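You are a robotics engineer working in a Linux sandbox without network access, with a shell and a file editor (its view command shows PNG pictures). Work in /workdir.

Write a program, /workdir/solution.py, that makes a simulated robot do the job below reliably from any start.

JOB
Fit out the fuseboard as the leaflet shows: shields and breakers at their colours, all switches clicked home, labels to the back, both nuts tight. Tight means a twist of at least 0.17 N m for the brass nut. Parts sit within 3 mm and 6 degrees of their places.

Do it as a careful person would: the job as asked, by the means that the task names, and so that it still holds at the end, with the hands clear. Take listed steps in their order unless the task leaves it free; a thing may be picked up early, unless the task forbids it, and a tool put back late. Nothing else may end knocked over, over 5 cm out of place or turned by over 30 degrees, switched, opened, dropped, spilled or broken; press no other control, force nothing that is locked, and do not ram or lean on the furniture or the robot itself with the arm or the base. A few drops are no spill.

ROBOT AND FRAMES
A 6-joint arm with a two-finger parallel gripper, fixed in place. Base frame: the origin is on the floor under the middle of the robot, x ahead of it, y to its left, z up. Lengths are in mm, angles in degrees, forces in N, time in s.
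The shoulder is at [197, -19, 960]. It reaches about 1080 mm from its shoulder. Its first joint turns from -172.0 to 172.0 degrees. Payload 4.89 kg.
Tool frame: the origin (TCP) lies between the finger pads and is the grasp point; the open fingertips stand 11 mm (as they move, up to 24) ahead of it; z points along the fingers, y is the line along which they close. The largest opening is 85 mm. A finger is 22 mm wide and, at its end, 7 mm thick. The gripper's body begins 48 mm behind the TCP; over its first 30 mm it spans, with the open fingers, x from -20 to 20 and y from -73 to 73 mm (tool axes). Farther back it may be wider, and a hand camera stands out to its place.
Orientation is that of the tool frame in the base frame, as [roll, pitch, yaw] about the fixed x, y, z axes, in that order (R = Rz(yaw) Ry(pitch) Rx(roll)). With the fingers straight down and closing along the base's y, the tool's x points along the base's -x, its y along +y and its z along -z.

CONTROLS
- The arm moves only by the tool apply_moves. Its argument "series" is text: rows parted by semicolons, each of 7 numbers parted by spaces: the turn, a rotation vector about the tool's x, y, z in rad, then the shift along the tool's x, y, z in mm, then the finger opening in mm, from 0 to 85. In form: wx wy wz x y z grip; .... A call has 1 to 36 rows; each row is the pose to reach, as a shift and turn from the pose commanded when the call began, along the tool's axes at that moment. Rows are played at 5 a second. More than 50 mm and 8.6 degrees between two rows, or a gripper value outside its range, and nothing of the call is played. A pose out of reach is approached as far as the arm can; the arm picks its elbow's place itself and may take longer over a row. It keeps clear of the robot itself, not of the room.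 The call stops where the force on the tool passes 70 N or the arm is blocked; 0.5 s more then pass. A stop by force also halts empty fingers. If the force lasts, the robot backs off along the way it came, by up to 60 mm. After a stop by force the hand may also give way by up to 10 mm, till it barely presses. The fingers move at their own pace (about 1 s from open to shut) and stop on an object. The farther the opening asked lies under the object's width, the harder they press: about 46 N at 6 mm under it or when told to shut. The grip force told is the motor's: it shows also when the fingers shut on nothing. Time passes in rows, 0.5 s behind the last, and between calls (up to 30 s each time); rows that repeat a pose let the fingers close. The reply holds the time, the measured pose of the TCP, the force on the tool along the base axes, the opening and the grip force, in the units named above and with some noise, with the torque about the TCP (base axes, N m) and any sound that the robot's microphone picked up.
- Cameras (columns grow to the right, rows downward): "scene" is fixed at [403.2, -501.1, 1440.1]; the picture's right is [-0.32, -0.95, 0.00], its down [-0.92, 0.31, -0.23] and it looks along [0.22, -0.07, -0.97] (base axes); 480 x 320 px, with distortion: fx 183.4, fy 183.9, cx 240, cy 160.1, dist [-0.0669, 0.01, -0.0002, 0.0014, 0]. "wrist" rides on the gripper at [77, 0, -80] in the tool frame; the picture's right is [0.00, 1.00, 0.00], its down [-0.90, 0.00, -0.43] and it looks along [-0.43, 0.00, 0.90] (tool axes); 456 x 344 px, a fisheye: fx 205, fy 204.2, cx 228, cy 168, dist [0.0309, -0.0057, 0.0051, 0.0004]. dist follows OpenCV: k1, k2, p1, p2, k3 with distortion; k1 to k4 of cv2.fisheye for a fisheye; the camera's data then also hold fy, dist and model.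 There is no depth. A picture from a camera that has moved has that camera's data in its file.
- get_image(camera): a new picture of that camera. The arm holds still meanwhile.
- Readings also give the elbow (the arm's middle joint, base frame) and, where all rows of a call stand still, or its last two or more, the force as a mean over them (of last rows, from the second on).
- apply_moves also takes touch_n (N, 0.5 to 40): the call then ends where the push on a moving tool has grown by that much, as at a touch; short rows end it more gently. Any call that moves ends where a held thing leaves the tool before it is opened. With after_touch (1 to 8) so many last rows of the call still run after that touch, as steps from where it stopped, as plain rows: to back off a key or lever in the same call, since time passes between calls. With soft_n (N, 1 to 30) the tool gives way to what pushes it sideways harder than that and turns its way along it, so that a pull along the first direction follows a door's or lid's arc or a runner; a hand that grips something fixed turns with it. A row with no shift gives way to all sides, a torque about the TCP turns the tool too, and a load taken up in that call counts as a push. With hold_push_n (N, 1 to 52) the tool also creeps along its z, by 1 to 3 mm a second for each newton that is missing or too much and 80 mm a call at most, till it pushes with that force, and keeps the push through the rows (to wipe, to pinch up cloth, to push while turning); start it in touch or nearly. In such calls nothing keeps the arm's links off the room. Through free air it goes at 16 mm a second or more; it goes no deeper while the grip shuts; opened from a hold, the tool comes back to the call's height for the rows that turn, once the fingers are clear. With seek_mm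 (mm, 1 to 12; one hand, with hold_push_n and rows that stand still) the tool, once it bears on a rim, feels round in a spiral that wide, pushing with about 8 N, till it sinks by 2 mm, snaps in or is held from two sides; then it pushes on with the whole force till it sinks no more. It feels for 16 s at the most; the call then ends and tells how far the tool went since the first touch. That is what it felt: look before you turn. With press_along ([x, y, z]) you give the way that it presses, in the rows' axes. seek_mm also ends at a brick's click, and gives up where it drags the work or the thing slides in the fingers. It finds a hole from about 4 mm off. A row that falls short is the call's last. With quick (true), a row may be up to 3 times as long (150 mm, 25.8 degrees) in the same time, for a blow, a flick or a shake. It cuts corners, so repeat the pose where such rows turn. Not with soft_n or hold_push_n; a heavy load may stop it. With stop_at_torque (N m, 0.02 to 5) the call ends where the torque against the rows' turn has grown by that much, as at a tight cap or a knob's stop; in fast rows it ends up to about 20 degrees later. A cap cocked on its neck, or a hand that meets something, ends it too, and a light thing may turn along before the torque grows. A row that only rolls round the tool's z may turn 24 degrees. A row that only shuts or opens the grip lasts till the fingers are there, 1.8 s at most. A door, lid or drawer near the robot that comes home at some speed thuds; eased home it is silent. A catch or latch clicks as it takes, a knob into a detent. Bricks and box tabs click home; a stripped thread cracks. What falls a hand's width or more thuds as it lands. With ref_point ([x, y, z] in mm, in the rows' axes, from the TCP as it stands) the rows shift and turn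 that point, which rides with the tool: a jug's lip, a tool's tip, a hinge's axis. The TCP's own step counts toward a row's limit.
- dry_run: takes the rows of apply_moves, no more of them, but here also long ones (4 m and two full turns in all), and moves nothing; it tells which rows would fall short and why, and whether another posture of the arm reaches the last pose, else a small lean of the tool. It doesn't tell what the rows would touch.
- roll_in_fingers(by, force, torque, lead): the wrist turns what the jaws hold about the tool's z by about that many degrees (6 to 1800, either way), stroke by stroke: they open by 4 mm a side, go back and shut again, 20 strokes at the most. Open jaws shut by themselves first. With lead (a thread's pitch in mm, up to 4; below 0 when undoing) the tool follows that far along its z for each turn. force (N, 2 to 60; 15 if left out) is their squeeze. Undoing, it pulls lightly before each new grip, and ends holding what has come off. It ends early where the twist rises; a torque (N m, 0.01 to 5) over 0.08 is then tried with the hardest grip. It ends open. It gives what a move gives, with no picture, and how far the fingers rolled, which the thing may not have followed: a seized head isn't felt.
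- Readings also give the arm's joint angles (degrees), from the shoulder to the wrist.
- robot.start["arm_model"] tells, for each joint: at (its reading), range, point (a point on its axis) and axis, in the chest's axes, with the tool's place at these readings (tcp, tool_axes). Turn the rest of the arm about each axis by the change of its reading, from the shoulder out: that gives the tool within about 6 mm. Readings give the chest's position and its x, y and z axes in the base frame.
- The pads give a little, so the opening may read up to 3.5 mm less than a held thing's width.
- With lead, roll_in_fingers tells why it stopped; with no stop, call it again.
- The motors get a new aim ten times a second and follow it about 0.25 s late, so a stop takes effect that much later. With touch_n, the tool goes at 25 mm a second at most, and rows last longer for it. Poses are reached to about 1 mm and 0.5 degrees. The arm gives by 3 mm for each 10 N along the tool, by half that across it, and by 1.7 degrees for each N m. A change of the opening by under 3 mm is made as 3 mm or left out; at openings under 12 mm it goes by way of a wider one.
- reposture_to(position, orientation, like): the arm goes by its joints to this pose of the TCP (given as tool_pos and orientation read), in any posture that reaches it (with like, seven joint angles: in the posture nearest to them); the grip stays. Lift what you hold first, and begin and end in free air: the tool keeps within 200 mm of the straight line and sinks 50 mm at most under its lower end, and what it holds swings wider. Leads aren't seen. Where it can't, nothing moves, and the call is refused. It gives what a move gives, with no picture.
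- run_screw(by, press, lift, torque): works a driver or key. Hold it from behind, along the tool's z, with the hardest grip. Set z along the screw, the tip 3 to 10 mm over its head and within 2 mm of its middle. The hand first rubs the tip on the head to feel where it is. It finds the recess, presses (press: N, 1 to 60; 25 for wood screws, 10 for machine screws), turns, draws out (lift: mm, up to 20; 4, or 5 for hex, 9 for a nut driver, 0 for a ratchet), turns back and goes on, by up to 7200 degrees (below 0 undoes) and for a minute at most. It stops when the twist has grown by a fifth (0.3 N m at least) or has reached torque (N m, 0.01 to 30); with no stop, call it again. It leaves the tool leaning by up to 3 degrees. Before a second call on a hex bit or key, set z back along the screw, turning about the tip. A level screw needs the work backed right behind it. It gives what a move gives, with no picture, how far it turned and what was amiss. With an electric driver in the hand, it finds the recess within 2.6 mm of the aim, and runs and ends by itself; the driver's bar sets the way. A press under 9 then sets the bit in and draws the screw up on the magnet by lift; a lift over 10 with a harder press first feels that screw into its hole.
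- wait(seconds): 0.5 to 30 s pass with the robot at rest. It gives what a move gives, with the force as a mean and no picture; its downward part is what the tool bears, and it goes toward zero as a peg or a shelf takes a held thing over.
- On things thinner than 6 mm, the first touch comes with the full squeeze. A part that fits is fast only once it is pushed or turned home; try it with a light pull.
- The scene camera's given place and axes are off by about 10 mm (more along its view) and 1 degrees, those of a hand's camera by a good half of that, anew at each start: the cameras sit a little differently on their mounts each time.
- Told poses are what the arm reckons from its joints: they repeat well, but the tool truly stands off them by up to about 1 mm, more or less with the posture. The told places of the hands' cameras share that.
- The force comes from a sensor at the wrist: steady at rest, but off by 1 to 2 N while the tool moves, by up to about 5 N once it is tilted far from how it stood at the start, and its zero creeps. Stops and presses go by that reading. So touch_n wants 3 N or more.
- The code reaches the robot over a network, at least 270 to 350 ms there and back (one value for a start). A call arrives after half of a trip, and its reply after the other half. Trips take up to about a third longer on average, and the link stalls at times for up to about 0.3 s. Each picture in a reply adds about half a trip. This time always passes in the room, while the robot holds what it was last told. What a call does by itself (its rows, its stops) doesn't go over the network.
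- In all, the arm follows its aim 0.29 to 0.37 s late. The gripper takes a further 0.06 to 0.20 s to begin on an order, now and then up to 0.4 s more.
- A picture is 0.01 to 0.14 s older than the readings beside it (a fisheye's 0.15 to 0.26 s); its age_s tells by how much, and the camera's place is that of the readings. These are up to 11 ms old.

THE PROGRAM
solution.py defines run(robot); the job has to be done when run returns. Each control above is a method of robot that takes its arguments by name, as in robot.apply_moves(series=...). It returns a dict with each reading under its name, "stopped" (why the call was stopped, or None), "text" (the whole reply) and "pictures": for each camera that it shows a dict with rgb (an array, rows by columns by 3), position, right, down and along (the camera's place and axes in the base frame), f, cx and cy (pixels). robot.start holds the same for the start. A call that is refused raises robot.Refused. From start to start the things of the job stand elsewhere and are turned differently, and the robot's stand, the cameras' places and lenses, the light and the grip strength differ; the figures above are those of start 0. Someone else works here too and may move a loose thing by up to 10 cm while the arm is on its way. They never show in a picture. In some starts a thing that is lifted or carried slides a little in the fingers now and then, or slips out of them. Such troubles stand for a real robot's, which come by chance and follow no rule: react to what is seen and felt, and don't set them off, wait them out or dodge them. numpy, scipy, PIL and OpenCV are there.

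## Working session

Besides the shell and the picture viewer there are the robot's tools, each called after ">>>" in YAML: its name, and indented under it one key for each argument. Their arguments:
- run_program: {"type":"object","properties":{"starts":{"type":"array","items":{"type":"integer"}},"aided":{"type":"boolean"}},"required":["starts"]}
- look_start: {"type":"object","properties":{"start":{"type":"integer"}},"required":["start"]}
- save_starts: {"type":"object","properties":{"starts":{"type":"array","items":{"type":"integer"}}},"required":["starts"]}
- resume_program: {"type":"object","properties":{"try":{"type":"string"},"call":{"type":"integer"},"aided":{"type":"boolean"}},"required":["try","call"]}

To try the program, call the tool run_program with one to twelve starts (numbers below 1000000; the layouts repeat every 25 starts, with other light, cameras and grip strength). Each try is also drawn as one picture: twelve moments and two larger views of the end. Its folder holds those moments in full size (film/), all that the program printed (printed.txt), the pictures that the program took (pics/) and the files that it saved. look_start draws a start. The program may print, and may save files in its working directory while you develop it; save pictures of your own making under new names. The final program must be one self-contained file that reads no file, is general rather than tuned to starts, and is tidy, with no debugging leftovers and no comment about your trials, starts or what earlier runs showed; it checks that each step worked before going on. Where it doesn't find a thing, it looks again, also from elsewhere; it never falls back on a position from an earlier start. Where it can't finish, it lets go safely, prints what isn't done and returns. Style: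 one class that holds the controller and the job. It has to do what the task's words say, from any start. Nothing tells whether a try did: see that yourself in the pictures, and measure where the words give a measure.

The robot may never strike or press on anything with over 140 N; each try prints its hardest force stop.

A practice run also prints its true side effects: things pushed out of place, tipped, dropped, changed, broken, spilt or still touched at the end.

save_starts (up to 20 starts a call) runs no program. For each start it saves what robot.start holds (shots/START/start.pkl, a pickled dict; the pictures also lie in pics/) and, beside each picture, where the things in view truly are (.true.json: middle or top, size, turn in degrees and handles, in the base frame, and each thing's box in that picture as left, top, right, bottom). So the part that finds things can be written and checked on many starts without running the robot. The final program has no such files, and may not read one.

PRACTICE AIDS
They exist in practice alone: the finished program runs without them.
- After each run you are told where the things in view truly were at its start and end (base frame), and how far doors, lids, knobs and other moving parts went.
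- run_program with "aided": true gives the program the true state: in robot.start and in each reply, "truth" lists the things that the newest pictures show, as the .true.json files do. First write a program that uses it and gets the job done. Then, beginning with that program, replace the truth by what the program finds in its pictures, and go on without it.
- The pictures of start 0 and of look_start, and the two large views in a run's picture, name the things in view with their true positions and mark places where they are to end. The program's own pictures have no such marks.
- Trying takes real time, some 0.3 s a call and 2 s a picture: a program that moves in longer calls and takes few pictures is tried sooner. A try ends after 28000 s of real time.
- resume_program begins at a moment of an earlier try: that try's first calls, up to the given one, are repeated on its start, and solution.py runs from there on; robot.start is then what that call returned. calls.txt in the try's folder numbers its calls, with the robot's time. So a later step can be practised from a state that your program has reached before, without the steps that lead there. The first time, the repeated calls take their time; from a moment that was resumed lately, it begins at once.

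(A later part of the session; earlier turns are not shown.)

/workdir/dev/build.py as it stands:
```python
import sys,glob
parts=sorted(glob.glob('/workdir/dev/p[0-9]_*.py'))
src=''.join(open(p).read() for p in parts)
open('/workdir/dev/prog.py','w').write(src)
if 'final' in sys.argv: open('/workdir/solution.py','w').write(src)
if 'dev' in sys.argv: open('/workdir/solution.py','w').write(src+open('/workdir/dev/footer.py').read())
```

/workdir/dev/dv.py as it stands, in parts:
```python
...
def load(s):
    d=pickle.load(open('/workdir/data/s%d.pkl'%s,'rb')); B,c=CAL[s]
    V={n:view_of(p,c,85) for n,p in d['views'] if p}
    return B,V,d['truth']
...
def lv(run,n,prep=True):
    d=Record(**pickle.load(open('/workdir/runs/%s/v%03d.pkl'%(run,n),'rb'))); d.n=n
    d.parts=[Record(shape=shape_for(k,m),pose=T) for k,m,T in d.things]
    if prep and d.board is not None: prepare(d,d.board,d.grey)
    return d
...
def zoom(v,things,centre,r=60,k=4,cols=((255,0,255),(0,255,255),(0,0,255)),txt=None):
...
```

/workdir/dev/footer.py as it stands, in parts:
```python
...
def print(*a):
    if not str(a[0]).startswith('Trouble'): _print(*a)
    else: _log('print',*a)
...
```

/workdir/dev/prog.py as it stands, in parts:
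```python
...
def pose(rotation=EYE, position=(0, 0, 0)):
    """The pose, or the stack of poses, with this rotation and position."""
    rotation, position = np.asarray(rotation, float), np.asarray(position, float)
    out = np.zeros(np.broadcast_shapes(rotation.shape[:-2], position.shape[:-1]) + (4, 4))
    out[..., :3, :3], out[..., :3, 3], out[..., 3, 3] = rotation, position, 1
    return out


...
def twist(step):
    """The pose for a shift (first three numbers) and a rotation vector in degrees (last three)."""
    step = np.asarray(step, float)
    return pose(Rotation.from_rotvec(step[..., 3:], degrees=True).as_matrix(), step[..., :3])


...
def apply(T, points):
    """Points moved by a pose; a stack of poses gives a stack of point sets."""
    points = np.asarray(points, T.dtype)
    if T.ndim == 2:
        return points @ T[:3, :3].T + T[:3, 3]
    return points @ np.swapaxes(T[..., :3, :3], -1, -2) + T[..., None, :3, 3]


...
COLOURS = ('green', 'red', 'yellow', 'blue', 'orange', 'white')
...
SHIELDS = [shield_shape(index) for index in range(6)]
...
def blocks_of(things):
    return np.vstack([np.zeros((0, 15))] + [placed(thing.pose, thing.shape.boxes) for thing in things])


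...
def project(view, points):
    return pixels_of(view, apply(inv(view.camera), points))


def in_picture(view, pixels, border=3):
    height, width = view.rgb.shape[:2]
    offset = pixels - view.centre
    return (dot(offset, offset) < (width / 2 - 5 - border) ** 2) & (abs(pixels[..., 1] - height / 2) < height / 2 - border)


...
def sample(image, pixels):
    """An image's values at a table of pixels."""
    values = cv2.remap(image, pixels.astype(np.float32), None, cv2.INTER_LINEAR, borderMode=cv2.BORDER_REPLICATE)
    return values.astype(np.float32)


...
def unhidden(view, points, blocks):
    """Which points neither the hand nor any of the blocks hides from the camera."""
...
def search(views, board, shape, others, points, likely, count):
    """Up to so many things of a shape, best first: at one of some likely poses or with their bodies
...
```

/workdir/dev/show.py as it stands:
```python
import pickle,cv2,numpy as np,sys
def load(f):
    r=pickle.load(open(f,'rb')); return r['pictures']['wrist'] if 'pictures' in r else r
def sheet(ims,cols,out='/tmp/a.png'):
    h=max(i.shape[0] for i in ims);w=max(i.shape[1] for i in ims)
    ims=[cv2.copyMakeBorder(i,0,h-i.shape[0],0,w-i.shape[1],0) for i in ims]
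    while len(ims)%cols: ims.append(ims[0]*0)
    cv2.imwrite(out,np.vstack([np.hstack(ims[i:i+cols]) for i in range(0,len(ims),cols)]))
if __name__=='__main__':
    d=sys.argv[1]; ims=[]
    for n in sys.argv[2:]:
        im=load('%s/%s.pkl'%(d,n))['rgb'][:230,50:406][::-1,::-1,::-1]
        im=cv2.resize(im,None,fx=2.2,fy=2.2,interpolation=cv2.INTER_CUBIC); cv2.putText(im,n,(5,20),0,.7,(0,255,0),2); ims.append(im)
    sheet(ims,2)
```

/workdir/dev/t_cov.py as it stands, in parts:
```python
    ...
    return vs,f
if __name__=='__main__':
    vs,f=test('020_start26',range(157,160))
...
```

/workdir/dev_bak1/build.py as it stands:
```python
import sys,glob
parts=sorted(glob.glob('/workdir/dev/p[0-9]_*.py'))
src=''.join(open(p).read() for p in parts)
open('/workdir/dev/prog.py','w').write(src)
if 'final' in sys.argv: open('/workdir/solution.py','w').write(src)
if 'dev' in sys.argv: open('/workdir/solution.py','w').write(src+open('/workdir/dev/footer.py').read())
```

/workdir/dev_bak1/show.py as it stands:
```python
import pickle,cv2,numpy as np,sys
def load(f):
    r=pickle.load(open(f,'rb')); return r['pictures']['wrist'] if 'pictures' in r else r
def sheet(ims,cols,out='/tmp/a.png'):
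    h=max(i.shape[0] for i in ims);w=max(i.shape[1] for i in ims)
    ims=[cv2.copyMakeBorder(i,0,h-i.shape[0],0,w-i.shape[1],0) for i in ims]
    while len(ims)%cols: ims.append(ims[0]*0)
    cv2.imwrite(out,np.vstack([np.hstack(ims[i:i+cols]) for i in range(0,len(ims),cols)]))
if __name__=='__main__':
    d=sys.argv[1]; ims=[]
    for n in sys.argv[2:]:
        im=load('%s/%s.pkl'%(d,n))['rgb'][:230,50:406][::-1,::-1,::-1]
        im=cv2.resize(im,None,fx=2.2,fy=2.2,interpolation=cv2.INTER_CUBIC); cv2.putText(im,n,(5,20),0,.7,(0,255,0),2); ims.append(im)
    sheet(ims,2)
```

```bash
cd /workdir/dev; cat > mk.sh <<'EOF'
#!/bin/bash
# usage: mk.sh LIMIT 'DROPDICT' [extra.py]
cd /workdir/dev; python build.py dev
cat >> /workdir/solution.py <<EOT
_LIMIT=$1; _DROP=$2
EOT
[ -n "$3" ] && cat $3 >> /workdir/solution.py
python -c "import ast;ast.parse(open('/workdir/solution.py').read())" && echo built
EOF
chmod +x mk.sh; ./mk.sh 520 "{'shield':0.5}"; df -h /workdir | tail -1; du -sh /workdir/runs
```

```text
built
/dev/vda        252G  4.8G   77G   6% /
3.2G	/workdir/runs
```

>>> run_program:
  starts: [13]
  aided: true

```text
start 13: the program ran to its end; ended at 533 s after 265 calls; force stops 0; side effects: none; picture: runs/021_start13/film.png
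truly, at the start (base frame, mm): green shield middle [611.0, -324.0, 758.0], turned -135.0 degrees; red shield middle [526.0, -408.0, 758.0], turned -135.0 degrees; yellow shield middle [501.0, -299.0, 758.0], turned -135.0 degrees; blue shield middle [578.0, -257.0, 758.0], turned -22.0 degrees; orange shield middle [568.0, -366.0, 758.0], turned -135.0 degrees; white shield middle [459.0, -341.0, 758.0], turned -135.0 degrees; cover frame middle [305.0, -506.0, 757.0], turned -135.0 degrees; green-labelled breaker middle [200.0, -805.0, 787.0], turned -135.0 degrees; red-labelled breaker middle [143.0, -617.0, 765.0], turned 162.0 degrees; yellow-labelled breaker middle [157.0, -847.0, 787.0], turned -135.0 degrees; blue-labelled breaker middle [72.0, -763.0, 787.0], turned -135.0 degrees; orange-labelled breaker middle [54.0, -674.0, 763.0], turned -46.0 degrees; white-labelled breaker middle [242.0, -763.0, 787.0], turned -135.0 degrees; main switch block middle [656.0, -471.0, 770.0], turned -77.0 degrees; brass nut middle [564.0, -461.0, 761.0], turned -112.0 degrees; brass nut middle [609.0, -507.0, 761.0], turned -109.0 degrees
truly, at the end (base frame, mm): green shield middle [488.0, -550.0, 793.0], turned -135.0 degrees; red shield middle [467.0, -572.0, 793.0], turned -135.0 degrees; yellow shield middle [446.0, -593.0, 793.0], turned -135.0 degrees; blue shield middle [416.0, -562.0, 804.0], turned 47.0 degrees; orange shield middle [568.0, -366.0, 758.0], turned -135.0 degrees; white shield middle [459.0, -341.0, 758.0], turned -135.0 degrees; cover frame middle [305.0, -506.0, 757.0], turned -135.0 degrees; green-labelled breaker middle [200.0, -805.0, 787.0], turned -135.0 degrees; red-labelled breaker middle [142.0, -617.0, 765.0], turned 162.0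 degrees; yellow-labelled breaker middle [157.0, -847.0, 787.0], turned -135.0 degrees; blue-labelled breaker middle [72.0, -763.0, 787.0], turned -135.0 degrees; orange-labelled breaker middle [54.0, -674.0, 763.0], turned -48.0 degrees; white-labelled breaker middle [242.0, -763.0, 787.0], turned -135.0 degrees; main switch block middle [656.0, -471.0, 770.0], turned -78.0 degrees; brass nut middle [564.0, -461.0, 761.0], turned -112.0 degrees; brass nut middle [609.0, -507.0, 761.0], turned -109.0 degrees
              ^^^^^^^^^^^^^^^^^^^^^^^^^^
RuntimeError: time

robot 532 s, real 435 s, cpu 23 s, 167 calls, 99 pics
```

```bash
cd /workdir/runs/021_start13; cat log.txt | cut -c1-220
```

```text
  28 board [ 418.9 -619.4  750.7   -0.     0.  -135. ] [  4.5  -1.7 -11.9  -0.7   0.   -0.2]
  83     search cover want 1: q0.94(0.2 -161.0 5.1|-0 0 -0)
  83     search breaker want 6: q0.92(286.0 -23.4 36.1|1 0 -1) q0.90(225.9 -23.7 36.3|0 -1 0) q0.89(346.6 -143.1 35.1|0 -1 -0) q0.87(346.8 -22.9 35.3|1 -1 -1) q0.85(193.1 -196.5 13.9|93 -58 85) q0.84(296.6 -219.0 11.4|-9
  83     search main want 1: q0.83(-272.5 62.5 18.8|79 -63 78)
  83     search green_sh want 1: q1.00(-345.1 -74.0 6.8|1 -0 180)
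  83     search red_sh want 1: q1.02(-224.9 -73.8 6.9|-2 -0 180)
  83     search yellow_sh want 1: q1.01(-285.0 -168.8 6.9|-1 -1 180)
  83     search blue_sh want 1: q1.00(-369.1 -144.4 6.8|1 1 -67)
  83     search orange_sh want 1: q1.00(-284.8 -73.8 6.8|-4 -0 180)
  83     search white_sh want 1: q0.93(-225.0 -168.8 7.1|0 0 -180)
  83     search nut want 2: q0.99(-215.2 -9.1 9.4|4 4 50) q0.95(-214.0 54.6 10.2|-4 1 -75)
  83 == advance green shield call 51
 103     follow green_sh v[26, 27] q1.01 a3689 (-344.9 -74.2 7.2|-0 -1 -180) moved 0.5/0.9 ERR(-0 -1 -0 t1/0)
 103     follow blue_sh v[26, 27] q1.04 a3511 (-369.0 -144.3 6.8|1 0 -66) moved 0.1/1.1 ERR(-0 -1 -1 t1/0)
 103     follow orange_sh v[26, 27] q1.02 a3339 (-285.0 -74.2 7.2|-1 1 180) moved 0.6/2.1 ERR(-0 -0 -0 t1/0)
 103   pick green_sh (-344.9 -74.2 7.2|-0 -1 -180) w26/42 lean 1/0 -> (234.0 57.0 7.0|-0 0 120)
 107     follow green_sh v[28] q1.01 a1564 (-345.0 -73.4 5.6|-1 1 -180) moved 1.8/1.5 ERR(-0 -0 -2 t1/0)
 115     gap 26.0 (-344.9 -74.1 7.1|-0 0 -180)  ERR(-0 -1 -0 t0/0)
 122     follow_in_hand green_sh v29 q0.97 a2895 (234.6 57.3 30.9|-0 -0 120) moved 0.4/0.0 ERR(-1 0 -0 t0/0) prior ERR(-1 -0 -1 t0/0)
 127     call (233.5 56.7 31.7) F [-0.1 -0.1  1. ] g 26.0 row 9: TOUCH; the commanded pose now lies on the row's line,
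 127     height -0.1 F1.0
 130 == advance green shield call 67
 138     follow green_sh v[30, 31] q0.99 a3533 (233.9 56.7 6.6|-2 1 120) moved 0.7/2.4 ERR(0 -0 -1 t2/0)
 138     follow breaker v[30, 31] q0.87 a5690 (226.5 -24.3 35.3|2 0 1) moved 1.3/1.8 ERR(-0 -1 -1 t2/0)
 138   pick green_sh (233.9 56.7 6.6|-2 1 120) w58/74 lean 2/0 -> (-98.0 0.0 42.0|-0 0 180)
 146     follow green_sh v[32] q0.99 a1848 (233.8 56.9 6.2|1 -0 120) moved 0.5/3.0 ERR(0 -0 -1 t1/0)
 154     gap 58.0 (233.9 56.8 6.5|0 -0 120)  ERR(0 -0 -1 t0/0)
 160     follow_in_hand green_sh v33 q0.87 a3598 (-98.2 -0.8 71.1|0 0 180) moved 0.5/0.0 ERR(-0 -1 -0 t0/0) prior ERR(-0 -0 -0 t0/0)
 160     refit [ 0.1  -0.3   0.04]
 165     call (-97.6 0.2 61.1) F [0.  0.4 1. ] g 58.0 row 12: TOUCH; the commanded pose now lies on the row's line
 165     height -0.1 F1.0
 165     height -0.1 F1.0
 168 == advance green shield call 83
 174     follow green_sh v[34, 35] q0.99 a3553 (-98.3 0.0 41.2|-0 -3 179) moved 0.9/1.9 ERR(-0 -0 -1 t2/0)
 174    DONE green shield [ 0.4 -0.8  1.9] 
 174 == advance red shield call 87
 181     follow red_sh v[36, 37] q1.02 a3549 (-225.2 -73.8 6.7|-2 -0 -180) moved 0.5/2.6 ERR(0 -1 -1 t1/0)
 181     follow orange_sh v[36, 37] q0.94 a3075 (-285.5 -73.7 6.9|-2 -1 -179) moved 0.5/2.0 ERR(-1 -0 -0 t2/0)
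 181     follow nut v[36, 37] q0.95 a1252 (-214.4 -10.5 10.9|-3 -7 -130) moved 2.5/178.8 ERR(0 -1 1 t6/0)
 181   pick red_sh (-225.2 -73.8 6.7|-2 -0 -180) w58/67 lean 1/0 -> (-68.0 -0.0 42.0|-0 -0 180)
 188     follow red_sh v[38] q1.01 a1844 (-224.2 -73.2 5.7|1 2 -180) moved 1.5/2.5 ERR(1 0 -2 t1/0)
 197     gap 58.0 (-225.0 -73.6 7.0|0 -0 180)  ERR(0 -0 -0 t0/0)
 202     follow_in_hand red_sh v39 q0.82 a3601 (-67.9 -0.2 71.2|0 0 180) moved 0.4/0.0 ERR(0 -0 -1 t0/0) prior ERR(1 -0 -1 t0/0)
 202     refit [ 0.16  0.21 -0.06]
 207     call (-68.0 0.1 61.1) F [ 0.1 -0.8  0.2] g 58.0 row 12: TOUCH; the commanded pose now lies on the row's line
 207     height -0.6 F0.2
 207     height -0.6 F0.2
 210 == advance red shield call 103
 216     follow red_sh v[40, 41] q0.94 a3577 (-68.3 0.1 42.1|-0 1 -180) moved 0.3/0.7 ERR(-1 -0 -0 t1/0)
 216    DONE red shield [0.3 0.1 0.7] 
 216 == advance yellow shield call 107
 223     follow yellow_sh v[42, 43] q1.03 a3574 (-285.0 -168.8 7.0|-0 1 -180) moved 0.2/0.7 ERR(-0 -0 -0 t1/0)
 223     follow blue_sh v[42, 43] q1.01 a2989 (-369.1 -144.1 6.5|2 1 -67) moved 0.4/1.3 ERR(-0 -0 -1 t2/0)
 223     follow white_sh v[42, 43] q0.92 a3046 (-224.5 -168.8 6.9|3 1 -179) moved 0.7/1.9 ERR(1 -0 -0 t2/0)
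 223   pick yellow_sh (-285.0 -168.8 7.0|-0 1 -180) w58/74 lean 1/0 -> (-38.0 -0.0 42.0|-0 -0 180)
 226     follow yellow_sh v[44] q1.02 a1852 (-284.6 -168.8 6.9|4 0 -180) moved 0.4/2.8 ERR(0 -0 -0 t3/0)
 235     gap 58.0 (-285.0 -168.8 7.1|-0 0 -180)  ERR(-0 -0 -0 t0/0)
 241     follow_in_hand yellow_sh v45 q0.92 a3600 (-38.0 -0.5 71.7|-0 0 -180) moved 0.2/0.0 ERR(0 0 -1 t0/0) prior ERR(0 0 -0 t0/0)
 241     refit [0.04 0.2  0.  ]
 246     call (-38.0 -0.4 61.2) F [ 0.1 -0.6  0.9] g 58.0 row 12: TOUCH; the commanded pose now lies on the row's line
 246     height -0.4 F0.9
 246     height -0.4 F0.9
 249 == advance yellow shield call 123
 255     follow yellow_sh v[46, 47] q0.96 a3603 (-38.5 -0.4 41.9|-3 0 -180) moved 0.7/1.9 ERR(-0 -1 -0 t2/0)
 255    DONE yellow shield [ 0.6 -0.1  1.9] 
 255 == advance blue shield call 127
 263     follow blue_sh v[48, 49] q1.01 a3669 (-369.3 -144.7 7.3|0 1 -66) moved 0.9/1.7 ERR(-0 -1 -0 t1/0)
 263   pick blue_sh (-369.3 -144.7 7.3|0 1 -66) w58/74 lean 1/0 -> (-8.0 0.0 42.0|-0 -0 180)
 269     follow blue_sh v[50] q1.01 a1824 (-369.1 -144.1 6.1|2 3 -66) moved 1.4/3.0 ERR(-0 -0 -1 t4/0)
 277     gap 58.0 (-369.1 -144.8 7.0|0 0 -66)  ERR(-0 -1 -0 t0/0)
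 282 ## INJECT blue_sh (-175.7 -68.0 64.7|-0 0 -127)
 282 print Trouble: a shield slipped out of the fingers
 282 !! TROUBLE a shield slipped out of the fingers
 285 == hunt True
 301     follow cover v[51, 55] q0.94 a18604 (-0.3 -160.7 4.2|0 -0 0) moved 1.1/0.6 ERR(-0 0 -2 t0/0)
 301     follow main v[53, 52] q0.83 a6029 (-273.2 62.4 18.5|80 -63 78) moved 0.5/0.3 ERR(-0 -0 -1 t91/90)
 301     follow orange_sh v[53, 54, 52, 55] q0.95 a4214 (-285.1 -74.3 7.5|2 -1 180) moved 0.8/1.9 ERR(-0 -0 0 t1/0)
 301     follow white_sh v[54, 55, 51] q0.95 a3504 (-225.5 -169.0 6.8|-2 0 -180) moved 1.0/3.0 ERR(-0 -0 -1 t1/0)
 301     follow nut v[52, 53, 51, 54] q0.96 a1570 (-214.9 -10.0 10.0|4 -5 -130) moved 1.4/5.6 ERR(-0 -0 -0 t5/0)
 301     follow nut v[52, 53] q0.92 a796 (-214.2 54.2 10.0|-5 -2 -75) moved 0.3/3.2 ERR(-0 -1 -0 t5/0)
 301     search blue_sh want 1: q0.94(-271.7 -123.6 12.8|-71 -67 -72)
 301 == audit
 311     refit [-0.57 -0.19  0.11]
 311     follow green_sh v[56, 57, 58] q0.96 a3541 (-98.0 -0.2 42.2|-1 -0 180) moved 0.3/1.0 ERR(-0 -0 -0 t1/0)
 311     follow red_sh v[56, 57, 58] q0.87 a3923 (-67.8 -0.2 42.3|-0 -1 -180) moved 0.4/0.5 ERR(-1 -1 -0 t0/0)
 311     follow yellow_sh v[56, 57, 58] q0.92 a4230 (-37.9 -0.3 42.1|-0 0 -180) moved 0.3/0.1 ERR(-0 -1 -0 t0/0)
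 311 == advance blue shield call 156
 320     follow blue_sh v[59, 60] q0.94 a2374 (-271.1 -122.9 12.4|-70 -67 -72) moved 0.6/0.9 ERR(-0 -1 -1 t88/90)
 320     follow orange_sh v[59, 60] q0.94 a2930 (-284.4 -73.4 6.9|0 -0 180) moved 0.6/1.1 ERR(-0 -0 -0 t0/0)
 320     follow white_sh v[59, 60] q1.01 a3316 (-224.6 -168.4 6.5|-1 0 180) moved 0.7/2.0 ERR(1 -0 -1 t1/0)
 320   pick blue_sh (-271.1 -122.9 12.4|-70 -67 -72) w58/74 lean 2/0 -> (-330.0 -171.0 13.0|-24 -88 -24)
 325     follow blue_sh v[61] q1.00 a1615 (-271.0 -122.3 11.7|-70 -66 -73) moved 0.8/0.8 ERR(0 -0 -2 t88/90)
 333     gap 58.0 (-271.0 -122.7 12.0|-71 -68 -71)  ERR(0 -1 -1 t90/90)
 338 ## INJECT blue_sh (-310.8 -154.3 54.3|-40 -83 -40)
 338 print Trouble: a shield slipped out of the fingers
 338 !! TROUBLE a shield slipped out of the fingers
 341 == hunt True
 356     follow orange_sh v[63, 64, 62] q0.98 a3185 (-284.4 -73.6 7.1|-1 -0 180) moved 0.3/0.7 ERR(0 -0 -0 t1/0)
 356     follow white_sh v[62, 63, 66, 64] q0.98 a4325 (-224.5 -168.2 6.6|-3 0 180) moved 0.3/1.4 ERR(1 -0 -1 t2/0)
 356     follow nut v[63, 62] q0.89 a659 (-214.4 -9.8 10.4|4 -6 -130) moved 0.5/0.9 ERR(-0 -1 0 t6/0)
 356     search blue_sh want 1: q1.01(-280.3 -137.0 12.4|-83 57 86)
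 356 == audit
 368     refit [ 0.2   0.07 -0.05]
 368     follow green_sh v[67, 68, 69] q0.95 a3533 (-98.2 -0.2 41.8|-1 -0 180) moved 0.3/1.0 ERR(-0 -0 -1 t1/0)
 368     follow red_sh v[67, 68, 69] q0.86 a3926 (-67.7 -0.3 42.2|0 0 -180) moved 0.4/0.2 ERR(-0 -1 -0 t0/0)
 368     follow yellow_sh v[67, 68, 69] q0.91 a4206 (-38.0 -0.2 41.9|0 1 -180) moved 0.2/0.3 ERR(-0 -1 -0 t0/0)
 368 == advance blue shield call 185
 376     follow blue_sh v[70, 71] q0.92 a2358 (-280.4 -137.6 12.8|-83 57 86) moved 0.5/0.2 ERR(-0 -0 -0 t89/90)
 376     follow orange_sh v[70, 71] q0.96 a2760 (-284.7 -74.0 7.3|0 0 180) moved 0.3/0.8 ERR(-0 -0 -0 t0/0)
 376     follow white_sh v[70, 71] q1.02 a3306 (-224.9 -168.8 7.1|-3 -1 180) moved 0.7/0.8 ERR(0 -0 -0 t2/0)
 376   pick blue_sh (-280.4 -137.6 12.8|-83 57 86) w58/67 lean 29/60 -> (-318.0 -183.0 7.0|-0 -0 -90)
 384     follow blue_sh v[72] q0.94 a1796 (-279.6 -139.7 12.2|-84 58 85) moved 2.3/1.3 ERR(1 -2 -1 t90/90)
 392     gap 58.0 (-280.2 -137.9 13.4|-85 58 85)  ERR(0 -1 0 t90/90)
 399 ## INJECT blue_sh (-303.1 -168.8 55.8|39 -24 -108)
 399 print Trouble: a shield slipped out of the fingers
 399 !! TROUBLE a shield slipped out of the fingers
 402 == hunt True
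 418     follow orange_sh v[74, 75, 73] q0.97 a3028 (-284.5 -73.8 7.2|-0 -0 180) moved 0.3/0.5 ERR(0 -0 -0 t0/0)
 418     follow white_sh v[73, 74, 77, 75] q0.98 a4285 (-224.7 -168.5 6.8|-3 -1 180) moved 0.5/0.3 ERR(0 -0 -0 t2/0)
 418     search blue_sh want 1: q1.01(-316.7 -183.2 6.6|0 1 -156)
 418 == audit
 429     refit [-0.04 -0.05  0.02]
 429     follow green_sh v[78, 79, 80] q0.96 a3531 (-98.1 -0.2 41.9|-1 1 180) moved 0.2/0.9 ERR(-0 -0 -0 t1/0)
 429     follow red_sh v[78, 79, 80] q0.86 a3919 (-67.7 -0.3 42.3|0 -0 -180) moved 0.5/0.3 ERR(-0 -1 -0 t0/0)
 429     follow yellow_sh v[78, 79, 80] q0.90 a4212 (-37.9 -0.3 42.0|0 0 -180) moved 0.3/0.3 ERR(-0 -1 -0 t0/0)
 429 == advance blue shield call 214
 438     follow blue_sh v[81, 82] q1.02 a3660 (-316.7 -183.3 6.9|2 1 -156) moved 0.3/1.2 ERR(-0 -0 -0 t1/0)
 438   pick blue_sh (-316.7 -183.3 6.9|2 1 -156) w58/74 lean 1/0 -> (-8.0 -0.0 42.0|0 0 180)
 443     follow blue_sh v[83] q1.01 a1839 (-316.1 -182.6 6.0|4 2 -156) moved 1.2/1.4 ERR(0 0 -1 t3/0)
 451     gap 58.0 (-316.8 -183.3 6.9|0 0 -156)  ERR(-0 -0 -0 t0/0)
 456 ## INJECT blue_sh (-7.4 -0.6 70.6|0 1 180)
 456 print Trouble: a shield slipped out of the fingers
 456 !! TROUBLE a shield slipped out of the fingers
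 460 == hunt True
 476     follow cover v[88, 87] q0.91 a19513 (0.0 -160.4 5.0|2 0 0) moved 0.9/1.6 ERR(-0 0 -1 t2/0)
 476     follow nut v[86, 87] q0.93 a719 (-213.6 -9.5 10.9|6 -5 -124) moved 1.1/6.5 ERR(1 -0 1 t7/0)
 476     search blue_sh want 1: q0.96(-127.1 -124.8 18.2|4 1 -167)
 476 == audit
 487     refit [-0.09  0.09  0.01]
 487     follow green_sh v[89, 90, 91] q0.96 a3542 (-98.0 -0.4 42.2|-2 -0 180) moved 0.4/1.1 ERR(-0 -0 -0 t1/0)
 487     follow red_sh v[89, 90, 91] q0.88 a3937 (-67.4 -0.6 42.8|-1 -1 180) moved 1.2/0.8 ERR(-0 -1 1 t1/0)
 487     follow yellow_sh v[89, 90, 91] q0.90 a4233 (-37.8 -0.3 42.3|-0 -1 180) moved 0.4/0.5 ERR(-0 -1 -0 t0/0)
 487 == advance blue shield call 243
 495     follow blue_sh v[92, 93] q0.98 a3669 (-127.0 -125.0 18.4|2 1 -167) moved 0.2/1.3 ERR(-0 -1 -1 t1/180)
 495   pick blue_sh (-127.0 -125.0 18.4|2 1 -167) w58/67 lean 1/0 -> (-8.0 -0.0 42.0|-0 0 180)
 499     follow blue_sh v[94] q0.99 a1832 (-126.2 -124.4 16.9|2 0 -167) moved 1.8/0.7 ERR(1 -1 -2 t1/180)
 507     gap 58.0 (-127.0 -124.9 18.3|0 0 -167)  ERR(-0 -1 -1 t0/180)
 512 ## INJECT blue_sh (-8.2 0.3 71.1|-0 1 -180)
 512 print Trouble: a shield slipped out of the fingers
 512 !! TROUBLE a shield slipped out of the fingers
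 516 == hunt True
 532     follow cover v[99, 98] q0.96 a19398 (-0.1 -160.4 5.0|2 0 0) moved 0.2/0.1 ERR(-1 0 -1 t2/0)
 532     follow nut v[97, 98] q0.91 a710 (-214.6 -9.2 9.4|6 -1 -124) moved 1.9/3.1 ERR(-0 0 -1 t5/0)
 532     search blue_sh want 1: q0.82(-38.9 -42.2 52.0|-1 20 -177)
 532 Traceback (most recent call last):
  File "solution.py", line 1882, in run
    j.run()
    ~~~~~^^
  File "solution.py", line 1782, in run
    self.work()
    ~~~~~~~~~^^
  File "solution.py", line 1767, in work
    self.advance(place)
    ~~~~~~~~~~~~^^^^^^^
  File "solution.py", line 1853, in advance
    if s.now>_LIMIT: raise RuntimeError('time')
                     ^^^^^^^^^^^^^^^^^^^^^^^^^^
RuntimeError: time
```

```bash
cd /workdir/dev; python - <<'EOF'
import pickle,collections
c=collections.Counter()
for s in range(25):
    d=pickle.load(open('/workdir/data/s%d.pkl'%s,'rb'))
    t=d['truth']
    if isinstance(t,dict): t=list(t.values())
    for x in t:
        if 'centre' in x: c[(x['name'].split()[-1],round(x.get('tilt',0)/10)*10)]+=1
print(c)
print([x for x in t if 'shield' in x['name']][:2])
EOF
```

```text
Counter({('shield', 0): 128, ('breaker', 0): 105, ('nut', 0): 47, ('breaker', 90): 42, ('frame', 0): 25, ('shield', 20): 15, ('block', 90): 13, ('block', 100): 4, ('nut', 90): 3, ('block', 110): 3, ('shield', 10): 3, ('shield', 40): 2, ('shield', 30): 2, ('block', 0): 2, ('block', 80): 1, ('breaker', 10): 1, ('breaker', 100): 1, ('block', 70): 1, ('block', 60): 1, ('breaker', 70): 1})
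[{'name': 'green shield', 'centre': [573.0, -159.0, 757.0], 'size': [26.0, 58.0, 14.0], 'yaw': 125.0, 'tilt': 20, 'foot_top_z': [740.0, 774.0]}, {'name': 'red shield', 'centre': [490.0, -302.0, 758.0], 'size': [26.0, 58.0, 14.0], 'yaw': -135.0, 'tilt': 0, 'foot_top_z': [751.0, 765.0]}]
```

```bash
cd /workdir/dev; cat > /tmp/z.py <<'EOF'
from dv import *
ims=[]
for n in (83,94,81,92):
    v=lv('021_start13',n)
    p=[t for t in v.parts if t.shape is SHIELDS[3]][0]
    ims.append(zoom(v,[],p.pose[:3,3],r=50,k=4))
cv2.imwrite('/tmp/a.png',np.hstack(ims))
EOF
PYTHONPATH=. python /tmp/z.py
```

```text
Traceback (most recent call last):
  File "/tmp/z.py", line 1, in <module>
    from dv import *
  File "/workdir/dev/dv.py", line 1, in <module>
    from prog import *
  File "/workdir/dev/prog.py", line 14, in <module>
    import cv2
ModuleNotFoundError: No module named 'cv2'
```

View /tmp/a.png

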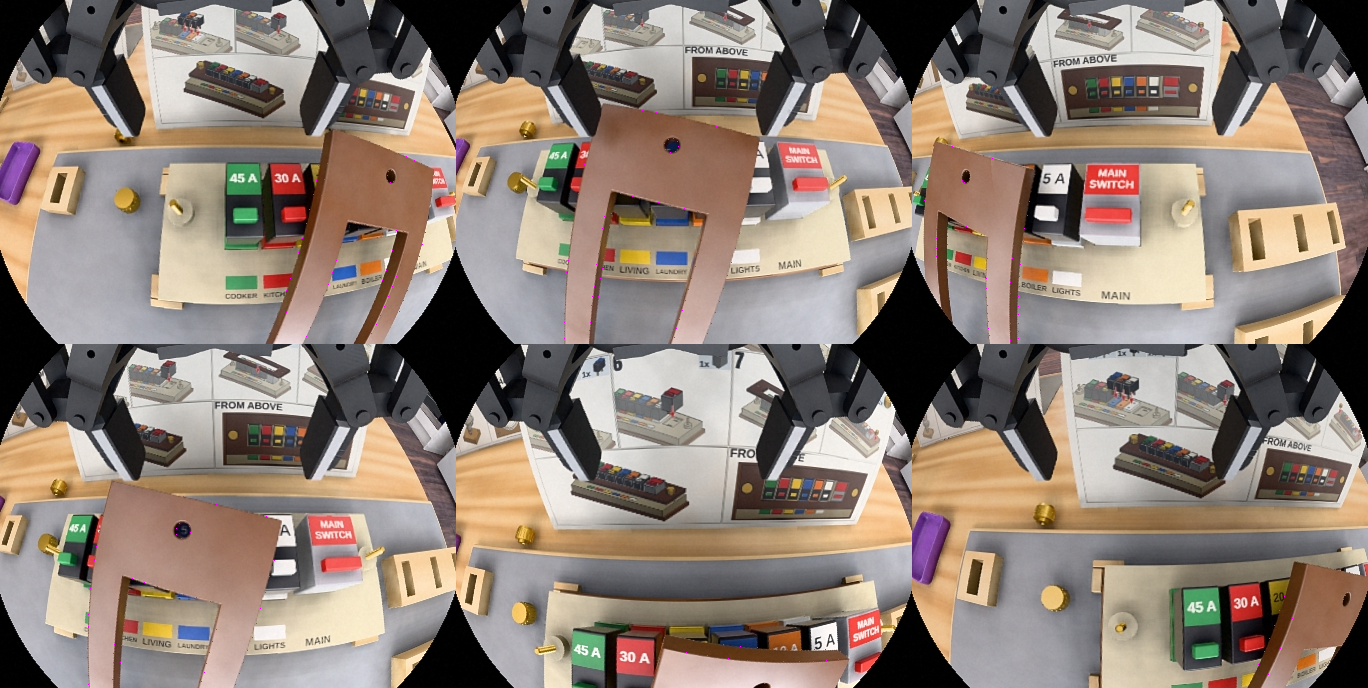

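```bash
cd /workdir/dev; cp /tmp/z.py t_tmp.py; python t_tmp.py
```

```text
(no output)
```

View /tmp/a.png

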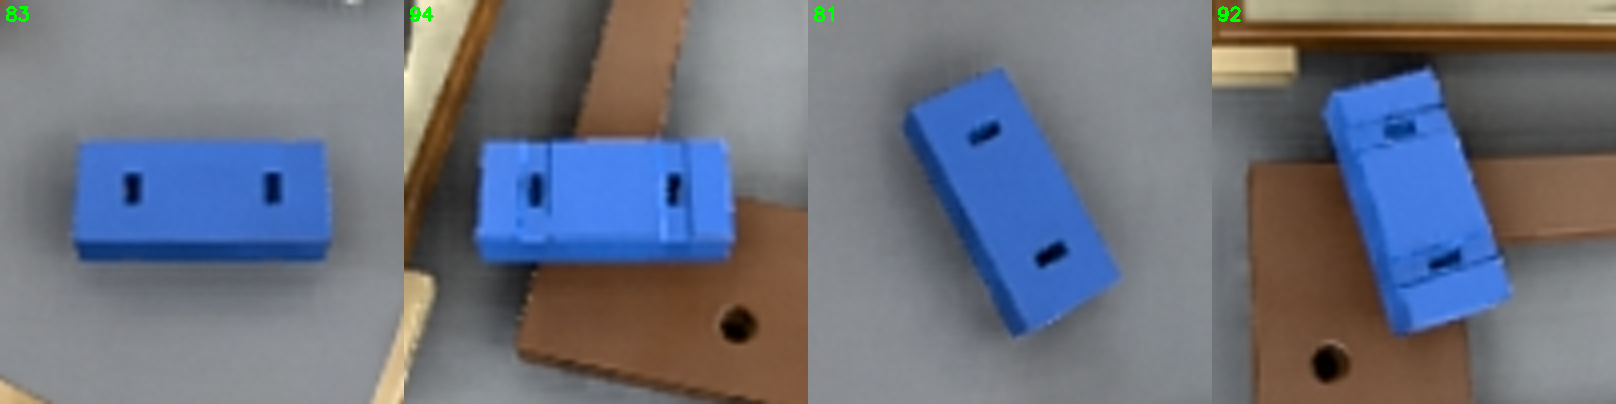

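```bash
cd /workdir/dev; cat > t_tmp.py <<'EOF'
from dv import *
ims=[]
for n in (92,93,94,59,60,61,70,71,72):
    v=lv('021_start13',n)
    p=[t for t in v.parts if t.shape is SHIELDS[3]][0]
    ims.append(zoom(v,[],p.pose[:3,3],r=42,k=5))
cv2.imwrite('/tmp/a.png',np.vstack([np.hstack(ims[i:i+3]) for i in (0,3,6)]))
EOF
python t_tmp.py
```

```text
(no output)
```

View /tmp/a.png

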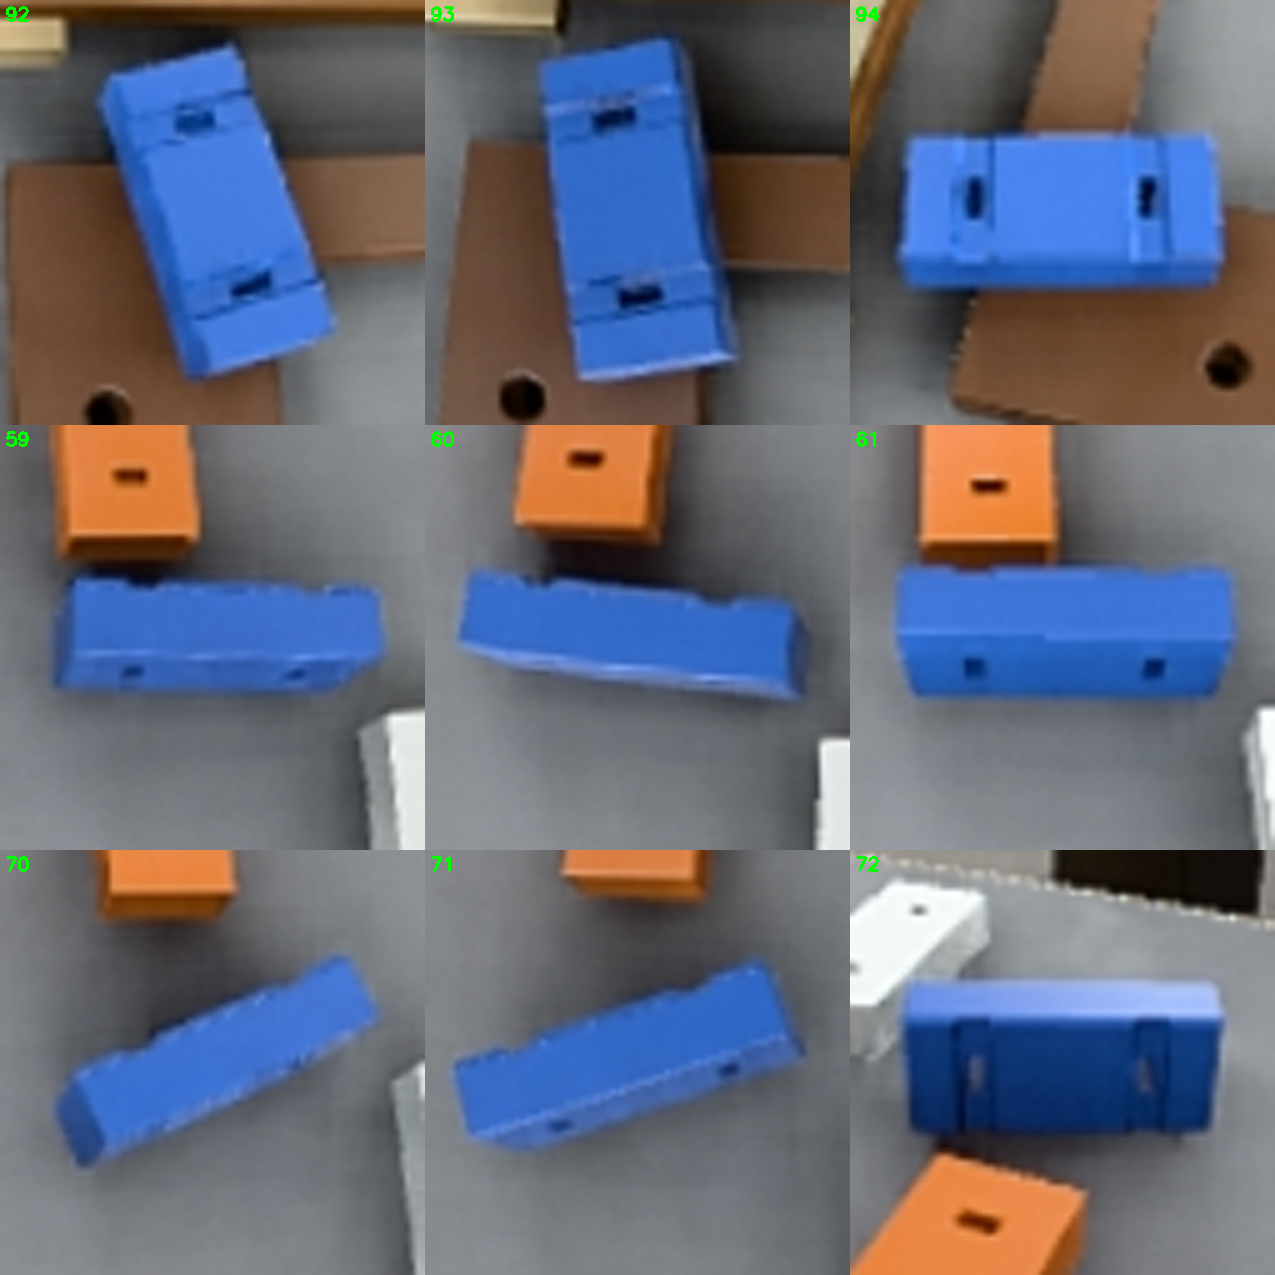

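```bash
cd /workdir/dev; cat > t_groove.py <<'EOF'
from dv import *
import re,glob,sys
def grooves(view,T,others):
    eye=apply(inv(T),view.camera[:3,3]); side=np.sign(eye[2]); facing=(abs(eye[2])-7)/norm(eye)
    ys=np.arange(-25,25.1,0.5)
    pts=apply(T,np.array([(x,y,7*side) for x in (-10.5,-9.5,-8.5,8.5,9.5,10.5) for y in ys]))
    px=project(view,pts)
    if not (in_picture(view,px)&unhidden(view,pts,blocks_of(others))).all(): return None
    prof=np.log(sample(view.rgb,px[None])[0]+30).reshape(2,3,len(ys),3).mean(1)
    hp=gaussian_filter1d(prof,1,axis=1)-gaussian_filter1d(prof,4,axis=1,mode='nearest')
    pr=(hp[0]*hp[1]).mean(1)
    f=lambda m: 1000*np.sign(m)*np.sqrt(abs(m))
    z=[f(pr[(abs(abs(ys-c)-4)<2.1)].mean()) for c in (-16,16)]
    return side,facing,z[0],z[1],f(pr[abs(ys)<8].mean())
if __name__=='__main__':
  rows=[]
  for lg in sorted(sum([glob.glob('/workdir/runs/%s/log.txt'%g) for g in sys.argv[1:]],[])):
    run=lg.split('/')[-2]
    for l in open(lg):
        m=re.search(r'follow (\w+)_sh v\[([\d, ]+)\] q([\d.-]+) a\d+ \(([^)]*)\).*?(?:t(\d+)/(\d+))?\)?$',l)
        if not m or float(m[3])<0.6 or ',' not in m[2]: continue
        tt=re.search(r't(\d+)/(\d+)\)',l); 
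        s=np.array(m[4].replace('|',' ').split(),float)
        for n in map(int,m[2].split(',')):
            try: v=lv(run,n,False)
            except FileNotFoundError: continue
            T=v.board@twist(s); sh=SHIELDS[COLOURS.index(m[1])]
            r=grooves(v,T,[p for p in v.parts if p.shape is not sh])
            if r: rows.append((run,n,m[1],int(tt[2]) if tt else -1,*r))
  pickle.dump(rows,open('/tmp/gr.pkl','wb'))
  up=[r for r in rows if r[3]<45 and r[5]>0.5]
  for c in COLOURS:
    a=np.array([min(r[6:8]) for r in up if r[2]==c]); 
    if len(a): print(c,len(a),np.percentile(a,[50,90,99,100]).round(1))
  for r in sorted(up,key=lambda r:-min(r[6:8]))[:6]: print(r[:4],np.round(r[4:],1))
  for r in rows:
    if r[3]>=45: print(r[:4],np.round(r[4:],1))
EOF
python t_groove.py '017*' '020*' '021*'
```

```text
green 146 [-1.2  2.2  4.4  4.6]
red 149 [-1.6  1.8  4.2  4.9]
yellow 145 [-0.7  1.3  2.6  3. ]
blue 149 [-1.4  1.5  3.1  3.9]
orange 208 [-1.   1.3  2.3  2.7]
white 202 [-0.6  0.4  0.9  1.2]
('017_start7', 33, 'red', 0) [ 1.   0.9  5.6  4.9 -5.2]
('017_start7', 63, 'red', 0) [ 1.   0.9  4.7  6.3 -7.1]
('017_start6', 64, 'green', 0) [ 1.   0.6  5.6  4.6 -0.4]
('017_start7', 26, 'green', 18) [ 1.   0.9  4.7  4.5 -1.9]
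('020_start5', 64, 'green', 0) [ 1.   0.6  5.   4.3 -3.5]
('020_start5', 44, 'blue', 0) [1.  0.9 3.9 5.2 0.7]
('020_start9', 26, 'green', 45) [ 1.   0.4 -3.8 -3.3  1.3]
('020_start9', 27, 'green', 45) [ 1.   0.5  2.3  4.8 -2.3]
('021_start13', 59, 'blue', 90) [ -1.    0.2  -9.2 -10.5   2.4]
('021_start13', 60, 'blue', 90) [-1.   0.1  4.1  4.1 -4.7]
('021_start13', 70, 'blue', 90) [-1.   0.1 14.1  6.2 -6.3]
('021_start13', 71, 'blue', 90) [ -1.    0.2 -13.5   3.2  -3.8]
('021_start13', 92, 'blue', 180) [ 1.   0.9 33.7 44.1  1.9]
('021_start13', 93, 'blue', 180) [ 1.   0.9 48.4 35.3  1.9]
```

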